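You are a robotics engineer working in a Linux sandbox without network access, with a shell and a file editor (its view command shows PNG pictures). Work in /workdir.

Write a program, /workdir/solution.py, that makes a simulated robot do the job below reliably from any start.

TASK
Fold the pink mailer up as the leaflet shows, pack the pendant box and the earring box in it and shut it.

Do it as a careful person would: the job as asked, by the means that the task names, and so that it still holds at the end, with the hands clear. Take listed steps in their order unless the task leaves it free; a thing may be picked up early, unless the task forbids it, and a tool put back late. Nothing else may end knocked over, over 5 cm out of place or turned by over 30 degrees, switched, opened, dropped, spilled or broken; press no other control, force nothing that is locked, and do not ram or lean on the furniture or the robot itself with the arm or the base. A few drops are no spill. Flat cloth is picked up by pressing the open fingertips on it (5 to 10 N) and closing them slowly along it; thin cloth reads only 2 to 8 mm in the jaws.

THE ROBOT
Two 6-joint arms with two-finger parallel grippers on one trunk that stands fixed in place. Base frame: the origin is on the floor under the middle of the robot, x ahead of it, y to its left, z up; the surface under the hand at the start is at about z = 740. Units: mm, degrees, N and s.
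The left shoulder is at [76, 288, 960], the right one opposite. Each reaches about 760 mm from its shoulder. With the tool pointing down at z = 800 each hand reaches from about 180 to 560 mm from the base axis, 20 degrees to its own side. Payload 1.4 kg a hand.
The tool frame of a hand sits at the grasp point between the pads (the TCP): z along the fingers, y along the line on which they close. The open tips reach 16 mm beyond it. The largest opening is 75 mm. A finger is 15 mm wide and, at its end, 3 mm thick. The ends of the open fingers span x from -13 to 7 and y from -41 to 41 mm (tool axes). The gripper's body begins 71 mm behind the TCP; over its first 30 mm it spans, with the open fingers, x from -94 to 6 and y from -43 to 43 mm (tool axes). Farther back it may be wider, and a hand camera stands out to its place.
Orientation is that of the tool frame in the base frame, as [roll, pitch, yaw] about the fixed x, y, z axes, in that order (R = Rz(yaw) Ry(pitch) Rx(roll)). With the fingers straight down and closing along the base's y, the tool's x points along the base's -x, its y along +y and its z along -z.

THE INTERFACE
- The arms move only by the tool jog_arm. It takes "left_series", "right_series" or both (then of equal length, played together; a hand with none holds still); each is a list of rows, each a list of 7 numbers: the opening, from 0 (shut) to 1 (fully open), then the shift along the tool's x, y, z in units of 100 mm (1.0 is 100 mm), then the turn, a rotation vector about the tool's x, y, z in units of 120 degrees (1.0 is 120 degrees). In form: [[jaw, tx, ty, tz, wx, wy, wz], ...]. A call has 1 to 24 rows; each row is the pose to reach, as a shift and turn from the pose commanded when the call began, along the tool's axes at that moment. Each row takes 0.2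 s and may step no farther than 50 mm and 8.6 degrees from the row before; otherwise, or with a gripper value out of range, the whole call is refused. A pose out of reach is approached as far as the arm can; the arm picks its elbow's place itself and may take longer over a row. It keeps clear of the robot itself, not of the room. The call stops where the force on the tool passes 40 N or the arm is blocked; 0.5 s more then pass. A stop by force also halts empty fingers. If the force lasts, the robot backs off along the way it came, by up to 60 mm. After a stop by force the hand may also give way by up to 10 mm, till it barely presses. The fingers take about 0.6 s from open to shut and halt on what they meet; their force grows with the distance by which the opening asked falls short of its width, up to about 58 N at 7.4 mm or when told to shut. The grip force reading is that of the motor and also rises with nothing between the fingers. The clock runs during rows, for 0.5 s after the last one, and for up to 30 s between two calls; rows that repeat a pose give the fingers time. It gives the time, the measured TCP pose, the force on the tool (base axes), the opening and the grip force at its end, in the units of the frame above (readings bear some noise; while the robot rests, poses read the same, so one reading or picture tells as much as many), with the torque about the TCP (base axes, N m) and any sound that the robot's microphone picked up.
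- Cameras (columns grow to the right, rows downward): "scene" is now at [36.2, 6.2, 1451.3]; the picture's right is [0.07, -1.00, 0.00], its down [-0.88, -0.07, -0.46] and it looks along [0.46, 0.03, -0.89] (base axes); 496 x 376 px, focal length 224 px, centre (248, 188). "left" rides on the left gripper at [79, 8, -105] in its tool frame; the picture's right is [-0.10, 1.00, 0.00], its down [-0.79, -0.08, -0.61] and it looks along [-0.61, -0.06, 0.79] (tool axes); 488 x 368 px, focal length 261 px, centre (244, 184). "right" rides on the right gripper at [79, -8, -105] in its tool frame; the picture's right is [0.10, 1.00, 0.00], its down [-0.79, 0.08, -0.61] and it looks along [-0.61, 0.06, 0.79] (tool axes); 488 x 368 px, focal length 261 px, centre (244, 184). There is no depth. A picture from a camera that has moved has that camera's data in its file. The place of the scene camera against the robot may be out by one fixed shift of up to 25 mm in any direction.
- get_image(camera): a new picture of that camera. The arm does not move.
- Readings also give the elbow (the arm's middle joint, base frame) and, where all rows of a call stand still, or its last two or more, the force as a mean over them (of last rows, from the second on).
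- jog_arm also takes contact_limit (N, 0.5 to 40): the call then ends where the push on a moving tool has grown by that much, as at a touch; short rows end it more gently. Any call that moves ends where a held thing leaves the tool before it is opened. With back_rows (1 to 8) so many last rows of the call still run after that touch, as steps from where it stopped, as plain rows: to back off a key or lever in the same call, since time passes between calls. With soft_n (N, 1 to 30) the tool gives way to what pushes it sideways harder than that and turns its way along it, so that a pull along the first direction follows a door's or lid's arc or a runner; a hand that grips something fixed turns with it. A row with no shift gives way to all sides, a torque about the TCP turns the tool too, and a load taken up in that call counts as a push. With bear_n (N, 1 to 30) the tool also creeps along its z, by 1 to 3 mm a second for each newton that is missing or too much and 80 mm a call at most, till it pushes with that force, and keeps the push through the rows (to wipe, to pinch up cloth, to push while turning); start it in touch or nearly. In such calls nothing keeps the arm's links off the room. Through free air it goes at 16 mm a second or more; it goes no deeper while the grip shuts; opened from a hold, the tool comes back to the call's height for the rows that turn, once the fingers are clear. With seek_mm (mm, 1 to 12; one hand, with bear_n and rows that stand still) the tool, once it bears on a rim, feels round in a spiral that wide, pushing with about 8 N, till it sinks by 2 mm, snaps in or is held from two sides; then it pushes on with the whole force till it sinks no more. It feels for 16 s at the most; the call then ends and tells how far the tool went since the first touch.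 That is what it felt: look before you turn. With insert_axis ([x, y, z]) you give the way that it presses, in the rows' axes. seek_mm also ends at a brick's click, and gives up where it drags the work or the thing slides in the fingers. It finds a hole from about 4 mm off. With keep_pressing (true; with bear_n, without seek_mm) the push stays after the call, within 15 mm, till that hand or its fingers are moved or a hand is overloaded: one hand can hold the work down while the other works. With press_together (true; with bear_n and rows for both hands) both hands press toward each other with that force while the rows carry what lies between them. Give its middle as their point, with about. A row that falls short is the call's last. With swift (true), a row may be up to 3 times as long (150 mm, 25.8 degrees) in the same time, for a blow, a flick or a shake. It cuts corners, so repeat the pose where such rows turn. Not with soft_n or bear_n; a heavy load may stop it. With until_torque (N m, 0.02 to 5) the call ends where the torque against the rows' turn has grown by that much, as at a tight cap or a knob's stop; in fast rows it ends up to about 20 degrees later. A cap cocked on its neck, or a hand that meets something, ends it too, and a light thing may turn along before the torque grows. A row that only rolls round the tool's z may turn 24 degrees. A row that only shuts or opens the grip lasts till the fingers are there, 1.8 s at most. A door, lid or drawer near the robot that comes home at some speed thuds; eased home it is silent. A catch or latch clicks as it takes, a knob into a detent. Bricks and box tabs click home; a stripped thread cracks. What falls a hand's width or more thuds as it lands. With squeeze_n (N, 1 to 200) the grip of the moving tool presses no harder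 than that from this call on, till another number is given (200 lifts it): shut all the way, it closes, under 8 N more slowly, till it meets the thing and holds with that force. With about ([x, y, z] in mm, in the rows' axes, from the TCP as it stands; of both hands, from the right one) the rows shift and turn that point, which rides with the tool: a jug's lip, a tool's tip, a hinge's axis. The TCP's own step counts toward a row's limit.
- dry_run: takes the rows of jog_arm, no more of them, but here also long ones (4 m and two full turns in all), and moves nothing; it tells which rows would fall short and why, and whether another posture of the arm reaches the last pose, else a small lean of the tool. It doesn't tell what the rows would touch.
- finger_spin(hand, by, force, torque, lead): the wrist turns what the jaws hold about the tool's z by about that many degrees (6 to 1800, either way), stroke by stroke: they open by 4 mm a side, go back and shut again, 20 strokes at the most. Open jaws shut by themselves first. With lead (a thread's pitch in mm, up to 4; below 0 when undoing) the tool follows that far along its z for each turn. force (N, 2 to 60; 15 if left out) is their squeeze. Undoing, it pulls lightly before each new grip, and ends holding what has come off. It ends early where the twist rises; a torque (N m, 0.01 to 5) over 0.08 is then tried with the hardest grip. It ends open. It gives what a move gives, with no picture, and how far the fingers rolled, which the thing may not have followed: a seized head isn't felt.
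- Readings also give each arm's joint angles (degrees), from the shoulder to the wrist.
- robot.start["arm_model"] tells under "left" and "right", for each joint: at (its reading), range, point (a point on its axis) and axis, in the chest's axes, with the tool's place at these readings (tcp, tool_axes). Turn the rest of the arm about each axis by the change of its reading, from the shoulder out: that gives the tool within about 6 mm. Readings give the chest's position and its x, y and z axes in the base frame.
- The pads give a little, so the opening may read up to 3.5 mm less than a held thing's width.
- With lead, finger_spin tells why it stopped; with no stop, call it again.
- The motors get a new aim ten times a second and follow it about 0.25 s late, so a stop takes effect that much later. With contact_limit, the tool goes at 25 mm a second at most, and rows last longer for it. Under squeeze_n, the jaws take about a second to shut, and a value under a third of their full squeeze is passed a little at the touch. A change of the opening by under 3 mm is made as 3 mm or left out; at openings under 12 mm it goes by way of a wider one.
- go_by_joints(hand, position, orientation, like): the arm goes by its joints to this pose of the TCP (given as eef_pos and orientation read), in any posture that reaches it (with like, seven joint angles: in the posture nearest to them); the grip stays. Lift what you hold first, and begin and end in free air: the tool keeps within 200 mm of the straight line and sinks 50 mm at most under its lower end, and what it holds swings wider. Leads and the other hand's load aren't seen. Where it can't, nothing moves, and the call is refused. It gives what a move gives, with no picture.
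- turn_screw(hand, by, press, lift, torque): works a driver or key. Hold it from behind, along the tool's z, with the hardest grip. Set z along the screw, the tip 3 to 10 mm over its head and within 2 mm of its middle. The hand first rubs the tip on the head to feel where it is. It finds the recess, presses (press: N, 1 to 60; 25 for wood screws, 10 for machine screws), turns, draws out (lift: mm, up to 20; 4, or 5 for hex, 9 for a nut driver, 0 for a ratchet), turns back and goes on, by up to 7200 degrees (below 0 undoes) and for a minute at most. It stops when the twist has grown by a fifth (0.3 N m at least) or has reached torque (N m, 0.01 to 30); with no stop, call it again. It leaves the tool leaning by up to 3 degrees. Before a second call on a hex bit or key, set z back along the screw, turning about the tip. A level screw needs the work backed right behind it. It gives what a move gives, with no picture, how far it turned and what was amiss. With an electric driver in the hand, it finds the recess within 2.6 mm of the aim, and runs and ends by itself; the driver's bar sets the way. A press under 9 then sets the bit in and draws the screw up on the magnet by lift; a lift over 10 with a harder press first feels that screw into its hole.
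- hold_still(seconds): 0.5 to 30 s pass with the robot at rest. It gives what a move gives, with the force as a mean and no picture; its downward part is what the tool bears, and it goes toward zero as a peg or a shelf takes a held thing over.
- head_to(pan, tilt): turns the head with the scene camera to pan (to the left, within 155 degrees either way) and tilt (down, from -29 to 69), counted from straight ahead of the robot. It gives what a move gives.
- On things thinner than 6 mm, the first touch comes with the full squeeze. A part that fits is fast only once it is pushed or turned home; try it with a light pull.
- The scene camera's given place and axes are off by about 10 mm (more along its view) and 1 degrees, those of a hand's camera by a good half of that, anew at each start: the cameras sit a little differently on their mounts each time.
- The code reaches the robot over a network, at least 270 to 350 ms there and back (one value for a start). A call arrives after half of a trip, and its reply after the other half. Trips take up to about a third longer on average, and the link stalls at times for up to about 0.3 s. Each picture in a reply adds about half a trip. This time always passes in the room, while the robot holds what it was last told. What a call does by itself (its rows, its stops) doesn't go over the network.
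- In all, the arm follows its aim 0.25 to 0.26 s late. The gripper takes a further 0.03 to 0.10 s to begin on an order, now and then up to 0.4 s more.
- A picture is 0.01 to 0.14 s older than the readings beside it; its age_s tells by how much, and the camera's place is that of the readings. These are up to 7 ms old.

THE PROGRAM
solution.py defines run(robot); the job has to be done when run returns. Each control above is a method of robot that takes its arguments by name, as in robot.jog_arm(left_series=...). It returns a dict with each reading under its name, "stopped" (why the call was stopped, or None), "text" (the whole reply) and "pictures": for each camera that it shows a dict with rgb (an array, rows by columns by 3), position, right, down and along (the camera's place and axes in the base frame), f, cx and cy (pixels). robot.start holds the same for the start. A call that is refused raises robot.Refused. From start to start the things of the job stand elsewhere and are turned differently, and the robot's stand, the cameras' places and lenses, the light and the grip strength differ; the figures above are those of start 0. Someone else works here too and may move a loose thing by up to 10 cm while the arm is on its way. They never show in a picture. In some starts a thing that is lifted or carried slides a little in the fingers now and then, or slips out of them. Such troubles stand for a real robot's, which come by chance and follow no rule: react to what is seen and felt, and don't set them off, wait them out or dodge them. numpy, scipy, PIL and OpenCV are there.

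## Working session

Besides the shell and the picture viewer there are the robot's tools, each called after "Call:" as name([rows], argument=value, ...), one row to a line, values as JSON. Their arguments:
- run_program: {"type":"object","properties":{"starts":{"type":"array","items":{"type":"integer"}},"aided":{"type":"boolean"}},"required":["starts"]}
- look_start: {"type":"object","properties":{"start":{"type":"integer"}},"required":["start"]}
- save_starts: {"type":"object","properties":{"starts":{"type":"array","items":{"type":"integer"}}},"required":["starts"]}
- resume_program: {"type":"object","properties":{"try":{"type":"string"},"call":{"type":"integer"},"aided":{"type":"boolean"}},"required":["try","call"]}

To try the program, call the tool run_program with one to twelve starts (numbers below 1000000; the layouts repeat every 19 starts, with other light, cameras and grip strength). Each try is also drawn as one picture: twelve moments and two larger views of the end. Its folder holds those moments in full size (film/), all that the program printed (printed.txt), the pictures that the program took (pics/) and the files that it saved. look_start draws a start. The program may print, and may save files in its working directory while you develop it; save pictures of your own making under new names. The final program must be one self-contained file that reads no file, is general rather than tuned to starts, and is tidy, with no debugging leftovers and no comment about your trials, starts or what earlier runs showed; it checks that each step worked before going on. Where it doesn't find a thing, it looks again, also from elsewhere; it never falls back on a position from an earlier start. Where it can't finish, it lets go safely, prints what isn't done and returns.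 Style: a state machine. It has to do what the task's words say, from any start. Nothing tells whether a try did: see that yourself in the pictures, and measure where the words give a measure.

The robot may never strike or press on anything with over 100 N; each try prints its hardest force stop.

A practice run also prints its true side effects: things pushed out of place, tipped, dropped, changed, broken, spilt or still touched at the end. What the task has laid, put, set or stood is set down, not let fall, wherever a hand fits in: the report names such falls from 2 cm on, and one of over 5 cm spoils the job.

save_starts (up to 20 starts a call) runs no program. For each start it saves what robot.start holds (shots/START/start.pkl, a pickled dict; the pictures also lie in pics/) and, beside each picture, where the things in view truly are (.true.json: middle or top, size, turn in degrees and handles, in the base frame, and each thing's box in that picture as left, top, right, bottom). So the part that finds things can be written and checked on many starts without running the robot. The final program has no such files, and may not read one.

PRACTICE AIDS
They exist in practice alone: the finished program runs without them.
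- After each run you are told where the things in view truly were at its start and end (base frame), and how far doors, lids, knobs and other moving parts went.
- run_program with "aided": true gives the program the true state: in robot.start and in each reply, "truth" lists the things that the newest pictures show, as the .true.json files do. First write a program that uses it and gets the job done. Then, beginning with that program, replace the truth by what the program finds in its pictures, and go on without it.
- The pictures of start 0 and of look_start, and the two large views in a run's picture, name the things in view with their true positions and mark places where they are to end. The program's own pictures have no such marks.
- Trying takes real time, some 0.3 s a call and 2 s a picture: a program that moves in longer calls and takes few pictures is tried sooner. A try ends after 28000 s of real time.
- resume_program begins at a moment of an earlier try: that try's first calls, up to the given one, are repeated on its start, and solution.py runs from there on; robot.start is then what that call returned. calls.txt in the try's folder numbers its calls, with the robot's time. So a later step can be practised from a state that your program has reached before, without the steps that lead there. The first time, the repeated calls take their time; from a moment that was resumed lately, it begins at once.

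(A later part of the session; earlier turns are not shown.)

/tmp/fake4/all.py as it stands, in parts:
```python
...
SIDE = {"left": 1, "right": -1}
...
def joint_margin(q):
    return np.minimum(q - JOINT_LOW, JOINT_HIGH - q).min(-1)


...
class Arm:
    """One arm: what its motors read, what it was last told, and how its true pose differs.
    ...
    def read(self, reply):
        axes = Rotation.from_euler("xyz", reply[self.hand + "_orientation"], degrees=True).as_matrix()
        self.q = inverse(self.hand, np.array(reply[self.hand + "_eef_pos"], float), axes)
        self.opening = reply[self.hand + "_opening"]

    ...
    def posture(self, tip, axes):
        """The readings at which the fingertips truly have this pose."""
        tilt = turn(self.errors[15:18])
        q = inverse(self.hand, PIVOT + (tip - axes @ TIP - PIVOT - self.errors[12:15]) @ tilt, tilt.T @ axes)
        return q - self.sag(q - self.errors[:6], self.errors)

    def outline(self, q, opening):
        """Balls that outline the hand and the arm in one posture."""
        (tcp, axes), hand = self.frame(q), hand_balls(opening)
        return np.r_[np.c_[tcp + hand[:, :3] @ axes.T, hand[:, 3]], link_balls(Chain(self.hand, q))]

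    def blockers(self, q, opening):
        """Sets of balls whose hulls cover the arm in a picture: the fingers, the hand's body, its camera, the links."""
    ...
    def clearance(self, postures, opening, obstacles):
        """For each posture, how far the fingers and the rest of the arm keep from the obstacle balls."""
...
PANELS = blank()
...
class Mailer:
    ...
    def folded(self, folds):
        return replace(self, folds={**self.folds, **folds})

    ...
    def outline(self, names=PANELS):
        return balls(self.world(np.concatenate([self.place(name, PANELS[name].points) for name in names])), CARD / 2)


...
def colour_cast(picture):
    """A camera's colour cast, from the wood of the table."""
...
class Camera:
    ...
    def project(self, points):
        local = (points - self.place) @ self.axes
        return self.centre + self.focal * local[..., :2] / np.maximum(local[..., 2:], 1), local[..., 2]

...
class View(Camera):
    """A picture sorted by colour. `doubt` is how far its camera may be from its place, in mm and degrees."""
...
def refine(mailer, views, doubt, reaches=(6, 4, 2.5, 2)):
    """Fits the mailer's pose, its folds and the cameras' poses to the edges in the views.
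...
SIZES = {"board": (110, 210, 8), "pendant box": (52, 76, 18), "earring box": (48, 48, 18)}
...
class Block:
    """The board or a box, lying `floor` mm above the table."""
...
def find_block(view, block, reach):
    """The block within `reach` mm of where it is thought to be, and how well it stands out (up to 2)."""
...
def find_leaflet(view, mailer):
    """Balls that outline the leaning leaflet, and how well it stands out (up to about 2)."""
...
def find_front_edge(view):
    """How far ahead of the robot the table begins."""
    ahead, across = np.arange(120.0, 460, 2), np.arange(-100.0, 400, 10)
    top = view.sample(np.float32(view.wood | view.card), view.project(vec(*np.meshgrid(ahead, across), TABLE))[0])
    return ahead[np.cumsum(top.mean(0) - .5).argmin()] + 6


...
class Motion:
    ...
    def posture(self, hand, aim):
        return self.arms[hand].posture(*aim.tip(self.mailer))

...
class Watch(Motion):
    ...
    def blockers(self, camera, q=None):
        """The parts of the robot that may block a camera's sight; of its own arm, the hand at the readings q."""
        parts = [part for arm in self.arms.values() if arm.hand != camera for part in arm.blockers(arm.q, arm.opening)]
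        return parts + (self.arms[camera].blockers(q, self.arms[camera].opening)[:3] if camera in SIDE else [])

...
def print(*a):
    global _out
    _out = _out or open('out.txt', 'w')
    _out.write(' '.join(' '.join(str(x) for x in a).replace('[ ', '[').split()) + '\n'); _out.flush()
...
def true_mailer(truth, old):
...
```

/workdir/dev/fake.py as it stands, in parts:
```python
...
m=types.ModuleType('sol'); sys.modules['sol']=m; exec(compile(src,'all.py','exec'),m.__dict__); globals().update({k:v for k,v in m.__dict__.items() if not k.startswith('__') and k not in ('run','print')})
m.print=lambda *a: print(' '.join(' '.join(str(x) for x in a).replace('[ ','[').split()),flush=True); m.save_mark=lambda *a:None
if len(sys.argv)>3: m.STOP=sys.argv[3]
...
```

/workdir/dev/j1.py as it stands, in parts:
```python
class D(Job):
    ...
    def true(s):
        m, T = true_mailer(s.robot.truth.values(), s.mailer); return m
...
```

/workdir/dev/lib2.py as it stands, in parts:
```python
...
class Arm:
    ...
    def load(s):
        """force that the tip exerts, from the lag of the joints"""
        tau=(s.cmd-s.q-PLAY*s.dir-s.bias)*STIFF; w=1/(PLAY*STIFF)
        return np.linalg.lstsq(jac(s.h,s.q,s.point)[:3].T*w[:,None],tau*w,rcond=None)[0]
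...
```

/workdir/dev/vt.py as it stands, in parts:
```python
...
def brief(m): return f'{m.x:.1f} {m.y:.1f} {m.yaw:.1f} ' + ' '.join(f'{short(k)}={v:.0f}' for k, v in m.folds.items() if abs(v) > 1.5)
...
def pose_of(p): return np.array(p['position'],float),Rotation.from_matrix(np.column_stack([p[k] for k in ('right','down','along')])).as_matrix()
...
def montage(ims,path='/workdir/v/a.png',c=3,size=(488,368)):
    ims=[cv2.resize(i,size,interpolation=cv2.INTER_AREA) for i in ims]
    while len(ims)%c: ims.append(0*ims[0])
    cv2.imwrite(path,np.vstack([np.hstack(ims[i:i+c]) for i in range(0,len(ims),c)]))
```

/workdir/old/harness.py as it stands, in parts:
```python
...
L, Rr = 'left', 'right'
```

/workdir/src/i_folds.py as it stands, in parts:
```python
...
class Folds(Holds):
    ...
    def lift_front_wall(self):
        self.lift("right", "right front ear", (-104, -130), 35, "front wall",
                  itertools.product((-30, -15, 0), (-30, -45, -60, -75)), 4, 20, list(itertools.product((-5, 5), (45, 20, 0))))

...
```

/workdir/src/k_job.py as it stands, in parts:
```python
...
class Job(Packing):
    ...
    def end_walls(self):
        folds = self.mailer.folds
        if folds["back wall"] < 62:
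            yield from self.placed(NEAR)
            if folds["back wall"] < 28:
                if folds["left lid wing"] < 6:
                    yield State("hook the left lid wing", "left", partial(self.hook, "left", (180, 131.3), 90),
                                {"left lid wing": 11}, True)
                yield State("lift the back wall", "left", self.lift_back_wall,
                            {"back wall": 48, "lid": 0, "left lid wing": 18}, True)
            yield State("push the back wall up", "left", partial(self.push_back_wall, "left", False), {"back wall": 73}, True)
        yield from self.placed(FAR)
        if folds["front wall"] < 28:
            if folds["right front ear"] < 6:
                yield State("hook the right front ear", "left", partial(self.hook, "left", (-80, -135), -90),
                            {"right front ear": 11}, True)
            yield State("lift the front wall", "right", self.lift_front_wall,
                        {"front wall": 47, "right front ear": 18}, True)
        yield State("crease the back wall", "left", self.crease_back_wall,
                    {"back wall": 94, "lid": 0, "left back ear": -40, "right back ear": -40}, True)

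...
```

```bash
cd /workdir && grep -h -B1 -A3 -E "plan r" $(grep -l "^MARK f2\|mark f2" runs/*/out.txt | tail -2) | cut -c1-260 | head -30; python3 - <<'E'
import sys
sys.argv=['x','077_start4','cal','lift the front']
exec(open('/workdir/dev/fake.py').read().replace("m.print=lambda *a: print(","m.print=lambda *a: (lambda *a,**k:0)("))
def best(hand,options,*a,**k):
    for o in options: print([int(joint_margin(job.posture(hand,x))) for x in o], job.posture(hand,o[8]).round())
    o=options[0][2]; q=job.posture(hand,o)[None]; mm=job.mailer.folded(o.folds)
    for n in PANELS: print(n, job.arms[hand].clearance(q,24,mm.outline([n])))
    raise SystemExit
job.best=best; job.lift_front_wall()
E
```

```text
plan r cost 11.9 ['c180 l50 t270', 'c180 l50 t270', 'c180 l50 t270', 'c180 l50 t270', 'c170 l49 t270', 'c158 l46 t270', 'c145 l40 t275', 'c136 l33 t287', 'c129 l30 t318'] jm [55 53 51 52 42 32 23 19 14] [-104. -137. 2.3]
plan l cost 10.7 ['c180 l30 t180'] jm [39] [5. 20. 3.]
table at [-0. 0. -0.6]
114 r at [-102.2 -129.5 12.7] err [0.2 -0.1 -0.1] load [-0.1 -0.3 0.2] op 23.1
--
== mark clasp call 139 t=308
plan r cost [1.4 1.4 0.3 0.3 0. 0. 0.7 1.6 2.3 4. 3.6] ['c150 l46 t260', 'c150 l46 t260', 'c150 l46 t260', 'c150 l46 t260', 'c150 l46 t240', 'c150 l46 t220', 'c165 l46 t220', 'c165 l46 t220', 'c180 l46 t220', 'c180 l46 t200', 'c180 l46 t200'] jm [41 41 39 38 3
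143 r at [41.8 -50. 16.6] err [0. -1.3 -2. ] load [0.5 -0.1 0.6] op 0.0
#145 held true 402.8 244.9 -0.3 fw=93 bw=77 lbe=-18 lw=20 rfe=21 rbe=159 riw=8
#148 true 402.8 244.9 -0.3 fw=93 bw=77 lbe=-18 lw=20 rfe=21 rbe=85 riw=8
plan r cost [0. 0.1 0.3 0.3 0.3 0.7 1. 2. 1.2 1.1 4.8] ['c270 l36 t260', 'c270 l36 t260', 'c270 l36 t260', 'c270 l36 t260', 'c270 l36 t260', 'c270 l36 t260', 'c270 l36 t260', 'c270 l36 t260', 'c270 l46 t280', 'c270 l46 t280', 'c285 l46 t280'] jm [72 72 71 68 6
152 r at [-30. -52. 23.3] err [0.1 0.1 -0.2] load [-1.3 -0.5 0.7] op 0.0
#154 held true 402.9 245.1 -0.4 fw=92 bw=77 lbe=-18 lw=20 rfe=160 rbe=85 riw=8
#157 true 402.9 245.1 -0.4 fw=92 bw=77 lbe=-18 lw=20 rfe=98 rbe=85 riw=8
== mark ears call 158 t=364
plan r cost 26.6 ['c180 l52 t270', 'c180 l52 t270', 'c180 l52 t270', 'c180 l52 t270', 'c180 l52 t270', 'c180 l52 t270', 'c180 l52 t270', 'c176 l51 t258', 'c173 l45 t243', 'c170 l45 t222', 'c172 l40 t215', 'c175 l36 t206', 'c178 l33 t193', 'c180 l32 t180', 'c18
table at [-0. 0. -0.]
162 r at [ 1.1 -219.1 14. ] err [-0.6 -0.2 0.3] load [0.2 0.3 -0.3] op 24.1
164 r at [ 1. -168.9 85.8] err [-0.7 -2.9 -5.7] load [0.3 0.8 0.8] op 24.1
--
plan l cost 2.8 c180 l50 t90 c190 l49 t90 c224 l48 t94 c266 l30 t86 c291 l26 t102 | jm 26@0 table 23@3 body 31@3 card 19@4 arm 443@5 [-104. 137. 2.3]
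plan r cost 6.6 c180 l20 t180 | jm 25@0 table 59@0 body 77@0 card 13@0 arm 144@0 [-10. -110. 3.]
table at [0. 0. -0.8]
115 l at [-101.5 129.2 12.2] err [0.8 -0.1 -0.5] load [-0.1 0.1 -0.1] op 23.5
117 l at [-104.2 91.9 6.6] err [-2.1 -1.4 0.1] load [0.4 -0.8 1.1] op 2.4
--
plan l cost 1.3 c90 l12 t180 c90 l12 t200 c90 l12 t220 | jm 25@0 table 69@6 body 26@0 card 34@6 arm 201@1 back [7 4 0 0 0 0 0 0 0 0]
plan r cost 15.9 c120 l30 t300 | jm 19@0 table 25@0 body 80@0 card 15@0 arm 269@0 [ 0. -140. 3.]
142 l at [-9.3 21.3 24.7] err [-9.9 -3.2 7.5] load [ 8.7 1.6 -31.3] op 0.0
#144 held true 408.7 238.1 0.7 fw=152 bw=81 lfe=-35 lbe=-18 lw=20 rfe=-35 rbe=-18 riw=6
   course to 295.0 240.0 0.0  gap 24 from 17
   course to 410.0 240.0 0.0  gap 34 from 24
STOPPED
end calls 150 t 210 cpu 18
[31, 34, 39, 36, 36, 29, 23, 21, -12, 21, 23] [41. 88.  9. 84. 58. 94.]
[31, 34, 39, 36, 36, 27, 20, 17, -17, 17, 20] [45. 87.  5. 89. 73. 98.]
[31, 34, 39, 36, 35, 25, 17, 13, -27, 13, 17] [ 50.  90.  -5.  97.  89. 103.]
[31, 34, 39, 36, 34, 23, 13, 8, -41, 8, 13] [ 55.  96. -19. 109. 104. 109.]
[46, 48, 48, 48, 41, 34, 28, 25, -13, 25, 28] [38. 93.  9. 83. 43. 89.]
[46, 48, 48, 48, 41, 32, 25, 22, -12, 22, 25] [41. 88.  9. 84. 59. 94.]
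[46, 48, 48, 48, 40, 30, 22, 18, -17, 18, 22] [45. 87.  4. 89. 74. 99.]
[46, 48, 48, 48, 39, 29, 19, 14, -27, 14, 19] [ 50.  90.  -6.  98.  90. 103.]
[53, 54, 54, 55, 48, 40, 33, 30, -18, 30, 33] [ 36. 100.   4.  86.  28.  84.]
[53, 54, 54, 55, 47, 37, 30, 26, -12, 26, 30] [38. 92.  9. 83. 44. 90.]
[53, 54, 54, 55, 45, 35, 27, 22, -13, 22, 27] [42. 88.  9. 84. 60. 95.]
[53, 54, 54, 55, 44, 33, 24, 19, -18, 19, 24] [46. 87.  3. 90. 75. 99.]
base (array([40.]), array([117.2]))
front wall (array([8.2]), array([87.8]))
back wall (array([144.9]), array([149.]))
lid (array([154.2]), array([117.5]))
tuck flap (array([168.]), array([120.]))
left front ear (array([114.2]), array([201.2]))
left back ear (array([183.5]), array([262.1]))
left lid wing (array([184.]), array([218.2]))
left outer wall (array([146.2]), array([233.2]))
left wall top (array([188.]), array([275.]))
left inner wall (array([194.7]), array([281.7]))
right front ear (array([-1.4]), array([53.2]))
right back ear (array([135.8]), array([122.6]))
right lid wing (array([149.3]), array([106.]))
right outer wall (array([29.1]), array([74.6]))
right wall top (array([34.9]), array([70.]))
right inner wall (array([38.5]), array([42.8]))
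```

```bash
cd /workdir && cat > dev/t8.py <<'E'
exec(open('/workdir/dev/vt.py').read())
out={}; ims=[]
for n in range(19):
    st=pickle.load(open(f'shots/{n}/start.pkl','rb')); arms={h:Arm(h,st) for h in SIDE}
    T=[t for c in ('scene','left','right') for t in json.load(open(f'shots/{n}/pics/000_{c}.true.json'))['things']]; m,TT=true_mailer(T,None)
    p=st['pictures']['scene']; v=View(p,*pose_of(p),[b for a in arms.values() for b in a.blockers(a.q,75)],(20,1),colour_cast(p))
    refine(m,[v],{},(40,25,15,10,6,4,4)); L,sc=find_leaflet(v,m); e=find_front_edge(v); B={}
    for name in SIZES:
        tr=TT.get('order board' if name=='board' else name)
        b=Block(name,*tr['centre'][:2],tr['yaw'],0 if name=='board' else 8) if tr else find_block(v,Block(name,400,-150,0,0 if name=='board' else 8),330)[0]
        B[name]=b.__dict__
    o=Block(**B['board']).outline(); k=o[:,1].argmax()
    print(n,brief(m),'edge',e,'leaflet',L[0,:2].round(),L[np.argmax((L[:,2]<741)*np.arange(len(L))),:2].round(),round(sc,2),'board top',o[k,:2].round(),'x',o[:,0].min().round(),o[:,0].max().round())
    out[n]=dict(m=(m.x,m.y,m.yaw),edge=e,leaflet=L,blocks=B)
    im=p['rgb'][...,::-1].copy()
    for u in v.project(L[:,:3])[0]: cv2.circle(im,tuple(np.int32(u)),1,(0,255,0),-1)
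    ims.append(im[:220,60:380])
pickle.dump(out,open('v/layouts.pkl','wb')); montage(ims,c=5,size=(320,220))
E
python3 dev/t8.py
```

```text
0 287.2 134.7 -18.9  edge 188.0 leaflet [ 857. -233.] [510.  13.] 1.54 board top [ 409. -136.] x 306.0 448.0
1 396.9 191.4 -28.4  edge 194.0 leaflet [ 948. -370.] [953.  55.] 1.64 board top [488. -42.] x 428.0 588.0
2 386.9 190.1 -9.6  edge 194.0 leaflet [ 815. -202.] [664. 196.] 1.86 board top [498. -41.] x 372.0 580.0
3 363.7 70.5 -9.9  edge 196.0 leaflet [661. 221.] [388. 547.] 1.41 board top [ 351. -159.] x 314.0 542.0
4 423.8 -24.9 -14.7  edge 244.0 leaflet [ 698. -200.] [808. 210.] 2.19 board top [ 532. -210.] x 362.0 590.0
5 367.1 187.9 -33.7  edge 188.0 leaflet [730. -69.] [521. 302.] 1.61 board top [256. -63.] x 238.0 360.0
6 494.6 218.0 -10.6  edge 336.0 leaflet [831.  39.] [871. 462.] 1.73 board top [588. -27.] x 508.0 684.0
7 289.8 55.8 21.9  edge 184.0 leaflet [584. 177.] [416. 568.] 1.39 board top [ 422. -157.] x 319.0 447.0
8 381.8 155.2 36.9  edge 194.0 leaflet [ 957. -383.] [957.  42.] 1.67 board top [388. -73.] x 337.0 566.0
9 338.1 101.0 18.3  edge 194.0 leaflet [667. -84.] [732. 336.] 1.52 board top [ 443. -130.] x 365.0 579.0
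10 434.2 231.8 -1.8  edge 242.0 leaflet [989. -17.] [664. 257.] 1.53 board top [478. -25.] x 398.0 574.0
11 300.3 145.7 4.4  edge 188.0 leaflet [ 697. -110.] [570. 295.] 1.57 board top [ 355. -203.] x 319.0 547.0
12 289.7 247.8 23.6  edge 188.0 leaflet [633. 117.] [596. 540.] 1.49 board top [401.  -6.] x 298.0 430.0
13 338.4 165.9 -23.5  edge 194.0 leaflet [940. -90.] [621. 191.] 1.69 board top [498. -29.] x 332.0 559.0
14 287.0 137.5 15.0  edge 190.0 leaflet [ 838. -198.] [541. 106.] 1.63 board top [ 341. -187.] x 329.0 544.0
15 312.8 164.7 -13.5  edge 192.0 leaflet [ 899. -154.] [615. 162.] 1.58 board top [376. -75.] x 302.0 520.0
16 289.4 53.3 19.2  edge 190.0 leaflet [641. -38.] [659. 387.] 1.43 board top [ 458. -101.] x 314.0 532.0
17 355.9 166.0 -24.4  edge 194.0 leaflet [ 631. -126.] [722. 289.] 1.73 board top [441. -98.] x 246.0 472.0
18 346.2 238.0 19.7  edge 196.0 leaflet [ 778. -100.] [602. 287.] 1.88 board top [387. -57.] x 319.0 485.0
```

View /workdir/v/a.png

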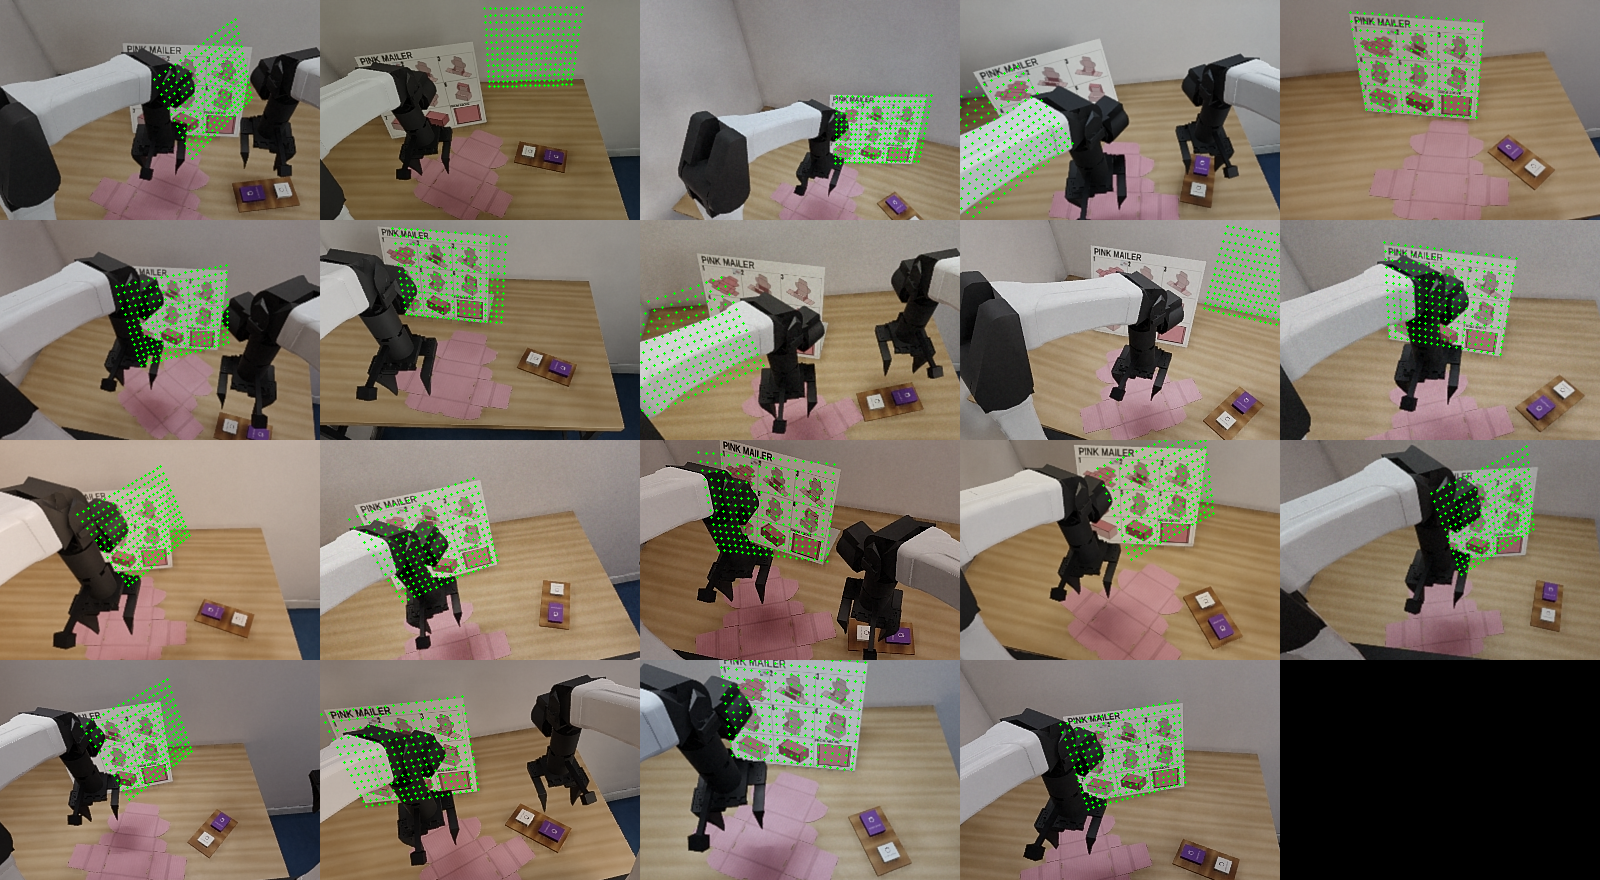

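```bash
cd /workdir; wc -l src/*.py dev/*.py; cat src/a_geom.py src/b_arm.py
```

```text
   102 src/a_geom.py
   205 src/b_arm.py
   122 src/c_mailer.py
   346 src/d_sight.py
   235 src/e_motion.py
   232 src/f_watch.py
   144 src/g_strokes.py
   170 src/h_holds.py
   262 src/i_folds.py
   118 src/j_pack.py
   233 src/k_job.py
     2 src/z_run.py
    30 dev/bundle.py
     1 dev/c4.py
    18 dev/cal4.py
    16 dev/d1.py
    10 dev/dbg.py
    50 dev/design.py
    22 dev/e1.py
    28 dev/e2.py
    29 dev/e3.py
    41 dev/e4.py
    48 dev/e5.py
    30 dev/err.py
    35 dev/fake.py
    14 dev/fing.py
    75 dev/flatfit.py
    54 dev/harness.py
    51 dev/j1.py
    49 dev/kin.py
     9 dev/ld.py
    10 dev/lg.py
    35 dev/lib0.py
    61 dev/lib1.py
   159 dev/lib2.py
     7 dev/mk.py
    13 dev/mont.py
    21 dev/rect.py
    12 dev/t1.py
    14 dev/t2.py
    13 dev/t3.py
    20 dev/t4.py
    27 dev/t5.py
    10 dev/t6.py
     9 dev/t7.py
    18 dev/t8.py
     7 dev/tab.py
    17 dev/top.py
    17 dev/top2.py
    12 dev/top3.py
    14 dev/trk.py
    23 dev/vt.py
    42 dev/x1.py
    17 dev/x10.py
    64 dev/x2.py
   131 dev/x3.py
    16 dev/x4.py
    77 dev/x5.py
    90 dev/x6.py
    22 dev/x7.py
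    25 dev/x8.py
    20 dev/x9.py
   443 dev/xlib.py
    11 dev/y1.py
  4258 total
"""Folds the pink mailer, packs the pendant box and the earring box in it, and shuts it.

Units are mm, degrees and N. "World" is the robot's base frame. The mailer's own frame has its
origin on the table under the middle of the base, X toward the lid, Y to the left and Z up.
"""
import itertools
import re
from collections import Counter
from contextlib import suppress
from dataclasses import dataclass, field, replace
from functools import cached_property, partial
from typing import Callable

import cv2
import numpy as np
from scipy.linalg import block_diag
from scipy.ndimage import gaussian_filter1d
from scipy.optimize import least_squares
from scipy.spatial import cKDTree
from scipy.spatial.transform import Rotation

TABLE = 740.0
EX, EY, EZ = np.eye(3)
SIDE = {"left": 1, "right": -1}
OTHER = {"left": "right", "right": "left"}


class Trouble(Exception):
    """A step did not go as planned; the state machine looks again and decides anew."""


# ---------------------------------------------------------------- geometry

def sin(deg):
    return np.sin(np.radians(deg))


def cos(deg):
    return np.cos(np.radians(deg))


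def atan2(y, x):
    return np.degrees(np.arctan2(y, x))


def wrap(deg):
    return (deg + 180) % 360 - 180


def norm(v):
    return np.linalg.norm(v, axis=-1)


def dot(a, b):
    return np.sum(a * b, axis=-1)


def vec(x, y, z):
    return np.stack(np.broadcast_arrays(x, y, z), axis=-1).astype(float)


def turn(rotvec):
    return Rotation.from_rotvec(np.array(rotvec, float), degrees=True).as_matrix()


def rotvec(matrix):
    return Rotation.from_matrix(matrix).as_rotvec(degrees=True)


def heading(deg):
    return vec(cos(deg), sin(deg), 0)


def tool(camera, lean=0, toward=0):
    """Orientation of a hand that points down with its camera on the side `camera` (an azimuth),
    after its wrist has leant over by `lean` toward the azimuth `toward`."""
    return turn(lean * heading(toward + 90)) @ turn((camera - 180) * EZ) @ np.diag([-1.0, 1, -1])


def line(a, b, step):
    a, b = np.asarray(a, float), np.asarray(b, float)
    return np.linspace(a, b, int(norm(b - a) / step) + 2)


def spread(centre, reach, step):
    return centre + np.linspace(-reach, reach, 2 * int(np.ceil(reach / step)) + 1)


def sheet(corner, along, across, step):
    """Points that cover a parallelogram."""
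    return (line(corner, corner + along, step)[:, None] + line(0 * across, across, step)).reshape(-1, 3)


def balls(points, radius=0.0):
    return np.c_[points, np.full(len(points), radius)]


def given_pose(picture):
    axes = np.column_stack([picture[key] for key in ("right", "down", "along")])
    return np.array(picture["position"], float), Rotation.from_matrix(axes).as_matrix()


# ---------------------------------------------------------------- the arms

JOINT_LOW = np.array([-148.0, -88, 22, -88, 2, -118])
JOINT_HIGH = np.array([173.0, 118, 175, 80, 178, 118])
UPPER_ARM, FOREARM, ELBOW_BEND, WRIST_LINK = 264.0, 252.24, 13.755, 73.95
WRIST = np.array([-44.0, 0, -166.3])             # wrist centre in the tool frame
TIP = np.array([-2.0, 0, 16])                    # midway between the fingertips, in the tool frame
OPEN = 75.0
STIFFNESS = np.radians([80, 80, 80, 10, 10, 10])  # N m per degree of lag
PLAY = np.array([.15, .42, .35, .28, .25, .28])  # lag that friction leaves in each joint
FLEX = np.array([.07, .07, .07, .8, .8, .8])     # degrees per N m that the motors do not read
LINK_MASS = np.array([1.3, .9, .45, .4, .55])
ROOM_SIDE = 660.0                                # the arms keep within this of the robot's middle
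PIVOT = np.array([400.0, 0, TABLE])
ERROR_SIZES = np.repeat([2, 2, 6, .6, 12, 1.2, .5], [3, 3, 3, 3, 3, 3, 2])  # usual sizes of an arm's errors


class Chain:
    """Nominal forward kinematics of an arm, for one posture or an array of them."""

    def __init__(self, hand, q):
        s = SIDE[hand]
        q = np.moveaxis(np.asarray(q, float), -1, 0)
        out = heading(-s * q[0])
        across = np.cross(EZ, out)

        def link(angle):
            return out * sin(angle)[..., None] + EZ * cos(angle)[..., None]

        self.root = np.array([60, 300.0 * s, 960]) + 0 * out
        self.shoulder = self.root + 20 * out
        self.elbow = self.shoulder + UPPER_ARM * link(q[1])
        self.knuckle = self.elbow + FOREARM * link(q[1] + q[2] - ELBOW_BEND)
        last = link(q[1] + q[2] + q[3])
        self.wrist = self.knuckle + WRIST_LINK * last
        self.swing = np.cross(last, across)
        swing, roll = (s * (q[4] - 90))[..., None], (-s * q[5])[..., None]
        y, z = across * cos(swing) - last * sin(swing), last * cos(swing) + across * sin(swing)
        self.axes = np.stack([y * sin(roll) - self.swing * cos(roll), y * cos(roll) + self.swing * sin(roll), z], -1)
        self.tcp = self.wrist - self.axes @ WRIST
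        self.joint_axes = np.stack([-s * EZ + 0 * out, across, across, across, s * self.swing, -s * z], -2)
        self.joint_places = np.stack([self.root, self.shoulder, self.elbow, self.knuckle, self.wrist, self.wrist], -2)

    def torques(self, point, force):
        """Joint torques with which `point` pushes with `force`."""
        lever = (point[..., None, :] - self.joint_places) / 1000
        return dot(np.cross(self.joint_axes, lever), np.asarray(force, float)[..., None, :])

    def weight(self):
        """Joint torques that the arm's own weight exerts."""
        z = self.axes[..., 2]
        centres = [(self.shoulder + self.elbow) / 2, (self.elbow + self.knuckle) / 2, (self.knuckle + self.wrist) / 2,
                   self.wrist + 30 * z, self.wrist + 90 * z + 10 * self.axes[..., 0]]
        return sum(self.torques(c, -9.81 * m * EZ) * (np.arange(6) <= k + 1)
                   for k, (c, m) in enumerate(zip(centres, LINK_MASS)))


def inverse(hand, tcp, axes):
    """Nominal joint angles for TCP poses. Out of reach, the elbow comes out below its range."""
    s = SIDE[hand]
    wrist = tcp + axes @ WRIST - [60, 300.0 * s, 960]
    azimuth = atan2(wrist[..., 1], wrist[..., 0])
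    out = heading(azimuth)
    across, z = np.cross(EZ, out), axes[..., 2]
    last = z - across * dot(z, across)[..., None]
    last = last / norm(last)[..., None]
    swing = atan2(dot(z, across), dot(z, last))
    y = across * cos(swing)[..., None] - last * sin(swing)[..., None]
    roll = atan2(dot(axes[..., 0], y), dot(axes[..., 1], y))
    knuckle = wrist - WRIST_LINK * last - 20 * out
    a, b = dot(knuckle, out), knuckle[..., 2]
    c = (a * a + b * b - UPPER_ARM ** 2 - FOREARM ** 2) / (2 * UPPER_ARM * FOREARM)
    bend = np.degrees(np.arccos(np.clip(c, -1, 1))) - 100 * np.maximum(c - 1, 0)
    shoulder = atan2(a, b) - atan2(FOREARM * sin(bend), UPPER_ARM + FOREARM * cos(bend))
    elbow = bend + ELBOW_BEND
    pitch = wrap(atan2(dot(last, out), last[..., 2]) - shoulder - elbow)
    return np.stack([-s * azimuth, shoulder, elbow, pitch, 90 + s * swing, -s * roll], -1)


def joint_margin(q):
    return np.minimum(q - JOINT_LOW, JOINT_HIGH - q).min(-1)


def hand_distance(points, opening):
    """Distances of points, given in the tool frame, from the fingers and from the rest of the hand."""
    x, y, z = points[..., 0], np.abs(points[..., 1]), points[..., 2]
    depth, gap = 16 - z, y - opening / 2
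    fingers = np.maximum.reduce([-depth, depth - 90, x - 6, (-6.5 - depth - x) * .707, -gap,
                                 (gap - 1.5 - .29 * depth) * .96])
    body = np.maximum.reduce([z + 71, -101 - z, x - 6, -94 - x, y - np.maximum(45, opening / 2 + 27)])
    neck = np.maximum.reduce([z + 101, -190 - z, np.hypot(x + 44, y) - 32])
    camera = np.sqrt((x - np.clip(x, -14, 81)) ** 2 + y ** 2 + (z + 108) ** 2) - 5 - 18 * (x > 55)
    return fingers, np.minimum.reduce([body, neck, camera])


def hand_balls(opening):
    """Balls that outline a hand, in the tool frame."""
    points = [sheet(vec(-94, -max(45, opening / 2 + 27), z), 100 * EX, 2 * max(45, opening / 2 + 27) * EY, 25)
              for z in (-71, -101)]
    for s, depth in itertools.product((1, -1), (0, 20, 40, 60, 85)):
        y = s * (opening / 2 + 1.5 + .29 * depth)
        points.append(line([5.5, y, 16 - depth], [-6.5 - depth, y, 16 - depth], 25))
    return np.r_[balls(np.concatenate(points)), [[81, 0, -108, 23], [30, 0, -108, 6], [-44, 0, -130, 32]]]


def link_balls(chain):
    """Balls that outline an arm from its shoulder to its wrist."""
    places = [chain.wrist, chain.wrist - 55 * chain.swing, chain.knuckle]
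    places += [chain.knuckle + (chain.elbow - chain.knuckle) * t for t in (.2, .4, .6, .8, 1)]
    places += [chain.elbow + (chain.shoulder - chain.elbow) * t for t in (.25, .5)]
    places = np.stack(places, -2)
    return np.concatenate([places, np.full(places.shape[:-1] + (1,), 38.0)], -1)


class Arm:
    """One arm: what its motors read, what it was last told, and how its true pose differs.

    `errors` holds the joints' offsets (0:6), the shift and turn of the camera on its mount (6:12),
    those of the whole arm (12:18), and how much more than FLEX the big and small joints sag (18:20).
    """

    def __init__(self, hand, start):
        self.hand, self.errors = hand, np.zeros(20)
        self.read(start)
        chain, (place, axes) = Chain(hand, self.q), given_pose(start["pictures"][hand])
        self.mount = chain.axes.T @ (place - chain.tcp), chain.axes.T @ axes
        self.jaw, self.drift = min(self.opening, OPEN), np.zeros(6)
        self.load, self.squeeze = 0.0, None  # the radius of what the fingers carry, and how hard they hold it
        self.halt()

    def read(self, reply):
        axes = Rotation.from_euler("xyz", reply[self.hand + "_orientation"], degrees=True).as_matrix()
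        self.q = inverse(self.hand, np.array(reply[self.hand + "_eef_pos"], float), axes)
        self.opening = reply[self.hand + "_opening"]

    def halt(self):
        """After a stop, the robot's command is where the arm stands."""
        self.command, self.target = self.q.copy(), self.q.copy()
        self.trim, self.push = np.zeros(6), np.zeros(6)

    def sag(self, q, errors):
        return errors[:6] + FLEX * (1 + np.repeat(errors[18:], 3)) * Chain(self.hand, q).weight()

    def frame(self, q, errors=None):
        """True place and axes of the tool at the readings q."""
        errors = self.errors if errors is None else errors
        chain, tilt = Chain(self.hand, q + self.sag(q, errors)), turn(errors[15:18])
        return PIVOT + (chain.tcp - PIVOT) @ tilt.T + errors[12:15], tilt @ chain.axes

    def tip(self, q=None):
        tcp, axes = self.frame(self.q if q is None else q)
        return tcp + axes @ TIP, axes

    def strained(self):
        """The readings at which the free arm would stand as it now does under its load."""
        return self.q - FLEX * STIFFNESS * (self.command - self.q - PLAY * self.drift - self.trim)

    def camera(self, q, errors=None):
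        errors = self.errors if errors is None else errors
        tcp, axes = self.frame(q, errors)
        return tcp + axes @ (self.mount[0] + errors[6:9]), axes @ turn(errors[9:12]) @ self.mount[1]

    def posture(self, tip, axes):
        """The readings at which the fingertips truly have this pose."""
        tilt = turn(self.errors[15:18])
        q = inverse(self.hand, PIVOT + (tip - axes @ TIP - PIVOT - self.errors[12:15]) @ tilt, tilt.T @ axes)
        return q - self.sag(q - self.errors[:6], self.errors)

    def outline(self, q, opening):
        """Balls that outline the hand and the arm in one posture."""
        (tcp, axes), hand = self.frame(q), hand_balls(opening)
        return np.r_[np.c_[tcp + hand[:, :3] @ axes.T, hand[:, 3]], link_balls(Chain(self.hand, q))]

    def blockers(self, q, opening):
        """Sets of balls whose hulls cover the arm in a picture: the fingers, the hand's body, its camera, the links."""
        (tcp, axes), chain, parts = self.frame(q), Chain(self.hand, q), []
        for s in (1, -1):
            parts.append([(x, s * (opening / 2 + y), 16 - depth, 2) for depth in (0, 87) for x in (7, -7 - depth)
                          for y in (0, 2 + .3 * depth)])
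        parts += [[(x, y, z, 3) for x in (6, -94) for y in (-62, 62) for z in (-71, -101)],
                  [(-14, 0, -108, 8), (60, 0, -108, 8)], [(70, 0, -108, 27), (85, 0, -108, 27)]]
        parts = [np.c_[tcp + np.array(part)[:, :3] @ axes.T, np.array(part)[:, 3]] for part in parts]
        joints = [tcp + axes @ [-44, 0, -115], chain.wrist, chain.knuckle, chain.elbow, chain.shoulder]
        return parts + [balls(line(a, b, 50), r) for a, b, r in zip(joints, joints[1:], (38, 45, 50, 60))]

    def clearance(self, postures, opening, obstacles):
        """For each posture, how far the fingers and the rest of the arm keep from the obstacle balls."""
        tcp, axes = self.frame(postures)
        fingers, rest = hand_distance((obstacles[:, :3] - tcp[:, None]) @ axes, np.reshape(opening, (-1, 1)))
        links = link_balls(Chain(self.hand, postures))
        centres = links[..., :3]
        squares = dot(centres, centres)[..., None] - 2 * centres @ obstacles[:, :3].T
        arm = np.sqrt(np.abs(squares.min(1) + dot(obstacles[:, :3], obstacles[:, :3]))) - links[0, 0, 3]
        return (fingers - obstacles[:, 3]).min(1), (np.minimum(rest, arm) - obstacles[:, 3]).min(1)

    def headroom(self, postures, opening):
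        """For each posture, how far the fingers and the rest of the arm keep from the table and the room's sides."""
        (tcp, axes), hand = self.frame(postures), hand_balls(opening)
        links = link_balls(Chain(self.hand, postures))
        centres = np.concatenate([tcp[:, None] + hand[:, :3] @ axes.transpose(0, 2, 1), links[..., :3]], 1)
        room = np.minimum(centres[..., 2] - TABLE, ROOM_SIDE - np.abs(centres[..., 1])) - np.r_[hand[:, 3], links[0, :, 3]]
        tips = np.r_[hand[:, 2] > -40, np.zeros(links.shape[1], bool)]
        return room[:, tips].min(1), room[:, ~tips].min(1)
```

```bash
cd /workdir; cat src/c_mailer.py
```

```text
# ---------------------------------------------------------------- the mailer

CARD = 3.0
HALF_LENGTH, HALF_WIDTH, WALL = 54.0, 88.0, 63.2
EAR_HINGE, WING_HINGE, TOP_HINGE, INNER_HINGE, WALL_END = 84.7, 77.2, 151.0, 158.0, 219.2
LID_HINGE, TUCK_HINGE, TUCK_END = 117.2, 222.3, 281.0


@dataclass
class Panel:
    parent: str          # the panel it hangs on
    hinge: np.ndarray    # a point of its crease on the flat blank
    outward: np.ndarray  # the way it lies from that crease on the flat blank
    outline: np.ndarray  # its corners on the flat blank, anticlockwise

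    def __post_init__(self):
        self.hinge, self.outward = vec(*self.hinge, CARD / 2), vec(*self.outward, 0)
        self.axis, outline = np.cross(self.outward, EZ), np.array(self.outline, np.float32)
        self.outline = (outline if cv2.contourArea(outline, True) > 0 else outline[::-1]).astype(float)
        corner, size = outline.min(0), np.ptp(outline, axis=0)
        grid = sheet(vec(*corner, 0), size[0] * EX, size[1] * EY, 14)[:, :2]
        inside = [p for p in grid if cv2.pointPolygonTest(outline, tuple(p), True) > 5]
        rim = np.concatenate([line(a, b, 8)[1:] for a, b in zip(outline, np.roll(outline, -1, 0))])
        self.rim = vec(*rim.T, CARD / 2)
        self.points = np.r_[self.rim, vec(*np.reshape(inside, (-1, 2)).T, CARD / 2)]


def blank():
    """The panels of the flat mailer; each comes after the one it hangs on."""
    def both_halves(half):
        return half + [(x, -y) for x, y in half[::-1]]

    notch = [(-LID_HINGE + 10.7 * sin(a), 10.7 * cos(a)) for a in (0, 30, 60, 85)]
    rounding = [(259 + 22 * sin(a), 50.8 + 22 * cos(a)) for a in (0, 22.5, 45, 67.5, 90)]
    ear = [(57.4, EAR_HINGE), (115.2, EAR_HINGE), (113.6, 110.3), (99.3, 135), (61, 135), (57.4, 131.3)]
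    wing = [(216, WING_HINGE), (197.3, 131.3), (164.3, 131.3), (150, 121.5), (139, 112), (130.5, 102), (125, 93),
            (121.5, 85), (120.3, WING_HINGE)]
    tab = [(48.4, WALL_END), (38, WALL_END), (38, 222), (19, 222), (19, WALL_END)]
    inner = [(51.4, INNER_HINGE)] + tab + [(-x, y) for x, y in tab[::-1]] + [(-51.4, INNER_HINGE)]
    panels = {
        "base": Panel("", (0, 0), (1, 0), both_halves([(-HALF_LENGTH, HALF_WIDTH), (HALF_LENGTH, HALF_WIDTH)])),
        "front wall": Panel("base", (-HALF_LENGTH, 0), (-1, 0),
                            both_halves([(-HALF_LENGTH, EAR_HINGE), (-LID_HINGE, EAR_HINGE)] + notch)),
        "back wall": Panel("base", (HALF_LENGTH, 0), (1, 0),
                           both_halves([(HALF_LENGTH, EAR_HINGE), (LID_HINGE, EAR_HINGE)])),
        "lid": Panel("back wall", (LID_HINGE, 0), (1, 0),
                     both_halves([(LID_HINGE, WING_HINGE), (TUCK_HINGE, WING_HINGE)])),
        "tuck flap": Panel("lid", (TUCK_HINGE, 0), (1, 0), both_halves([(TUCK_HINGE, 72.8)] + rounding)),
    }
    for side, s in SIDE.items():
        def add(name, parent, hinge, outline):
            panels[f"{side} {name}"] = Panel(parent, (0, s * hinge), (0, s), np.array(outline) * [1, s])

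        add("front ear", "front wall", EAR_HINGE, np.array(ear) * [-1, 1])
        add("back ear", "back wall", EAR_HINGE, ear)
        add("lid wing", "lid", WING_HINGE, wing)
        add("outer wall", "base", HALF_WIDTH,
            [(55.6, HALF_WIDTH), (55.6, TOP_HINGE), (-55.6, TOP_HINGE), (-55.6, HALF_WIDTH)])
        add("wall top", f"{side} outer wall", TOP_HINGE,
            [(55.6, TOP_HINGE), (55.6, INNER_HINGE), (-55.6, INNER_HINGE), (-55.6, TOP_HINGE)])
        add("inner wall", f"{side} wall top", INNER_HINGE, inner)
    return panels


PANELS = blank()
CREASES = [name for name in PANELS if name != "base"]


@dataclass(frozen=True)
class Mailer:
    """Where the mailer stands, and how far each of its creases is folded."""
    x: float
    y: float
    yaw: float
    folds: dict = field(default_factory=lambda: dict.fromkeys(CREASES, 0.0))

    @property
    def origin(self):
        return vec(self.x, self.y, TABLE)

    @cached_property
    def axes(self):
        return turn(self.yaw * EZ)

    def world(self, points):
        return self.origin + np.asarray(points, float) @ self.axes.T

    def local(self, points):
        return (points - self.origin) @ self.axes

    def folded(self, folds):
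        return replace(self, folds={**self.folds, **folds})

    @cached_property
    def frames(self):
        """For each panel, the turn and shift that take it from the flat blank to the mailer's frame."""
        frames = {"base": (np.eye(3), np.zeros(3))}
        turns = turn([self.folds[name] * PANELS[name].axis for name in CREASES])
        for name, fold in zip(CREASES, turns):
            panel = PANELS[name]
            axes, shift = frames[panel.parent]
            frames[name] = axes @ fold, shift + axes @ (panel.hinge - fold @ panel.hinge)
        return frames

    def poses(self):
        """The turns and shifts that take all panels from the flat blank into the world."""
        axes, shifts = zip(*self.frames.values())
        return self.axes @ np.array(axes), self.world(shifts)

    def place(self, name, point):
        """Where a point of the flat blank, riding on that panel, is in the mailer's frame."""
        axes, shift = self.frames[name]
        return shift + np.asarray(point, float) @ axes.T

    def hinge(self, name):
        """A point of a crease and its axis, in the world."""
        return self.world(self.place(name, PANELS[name].hinge)), self.axes @ self.frames[name][0] @ PANELS[name].axis

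    def outline(self, names=PANELS):
        return balls(self.world(np.concatenate([self.place(name, PANELS[name].points) for name in names])), CARD / 2)
```

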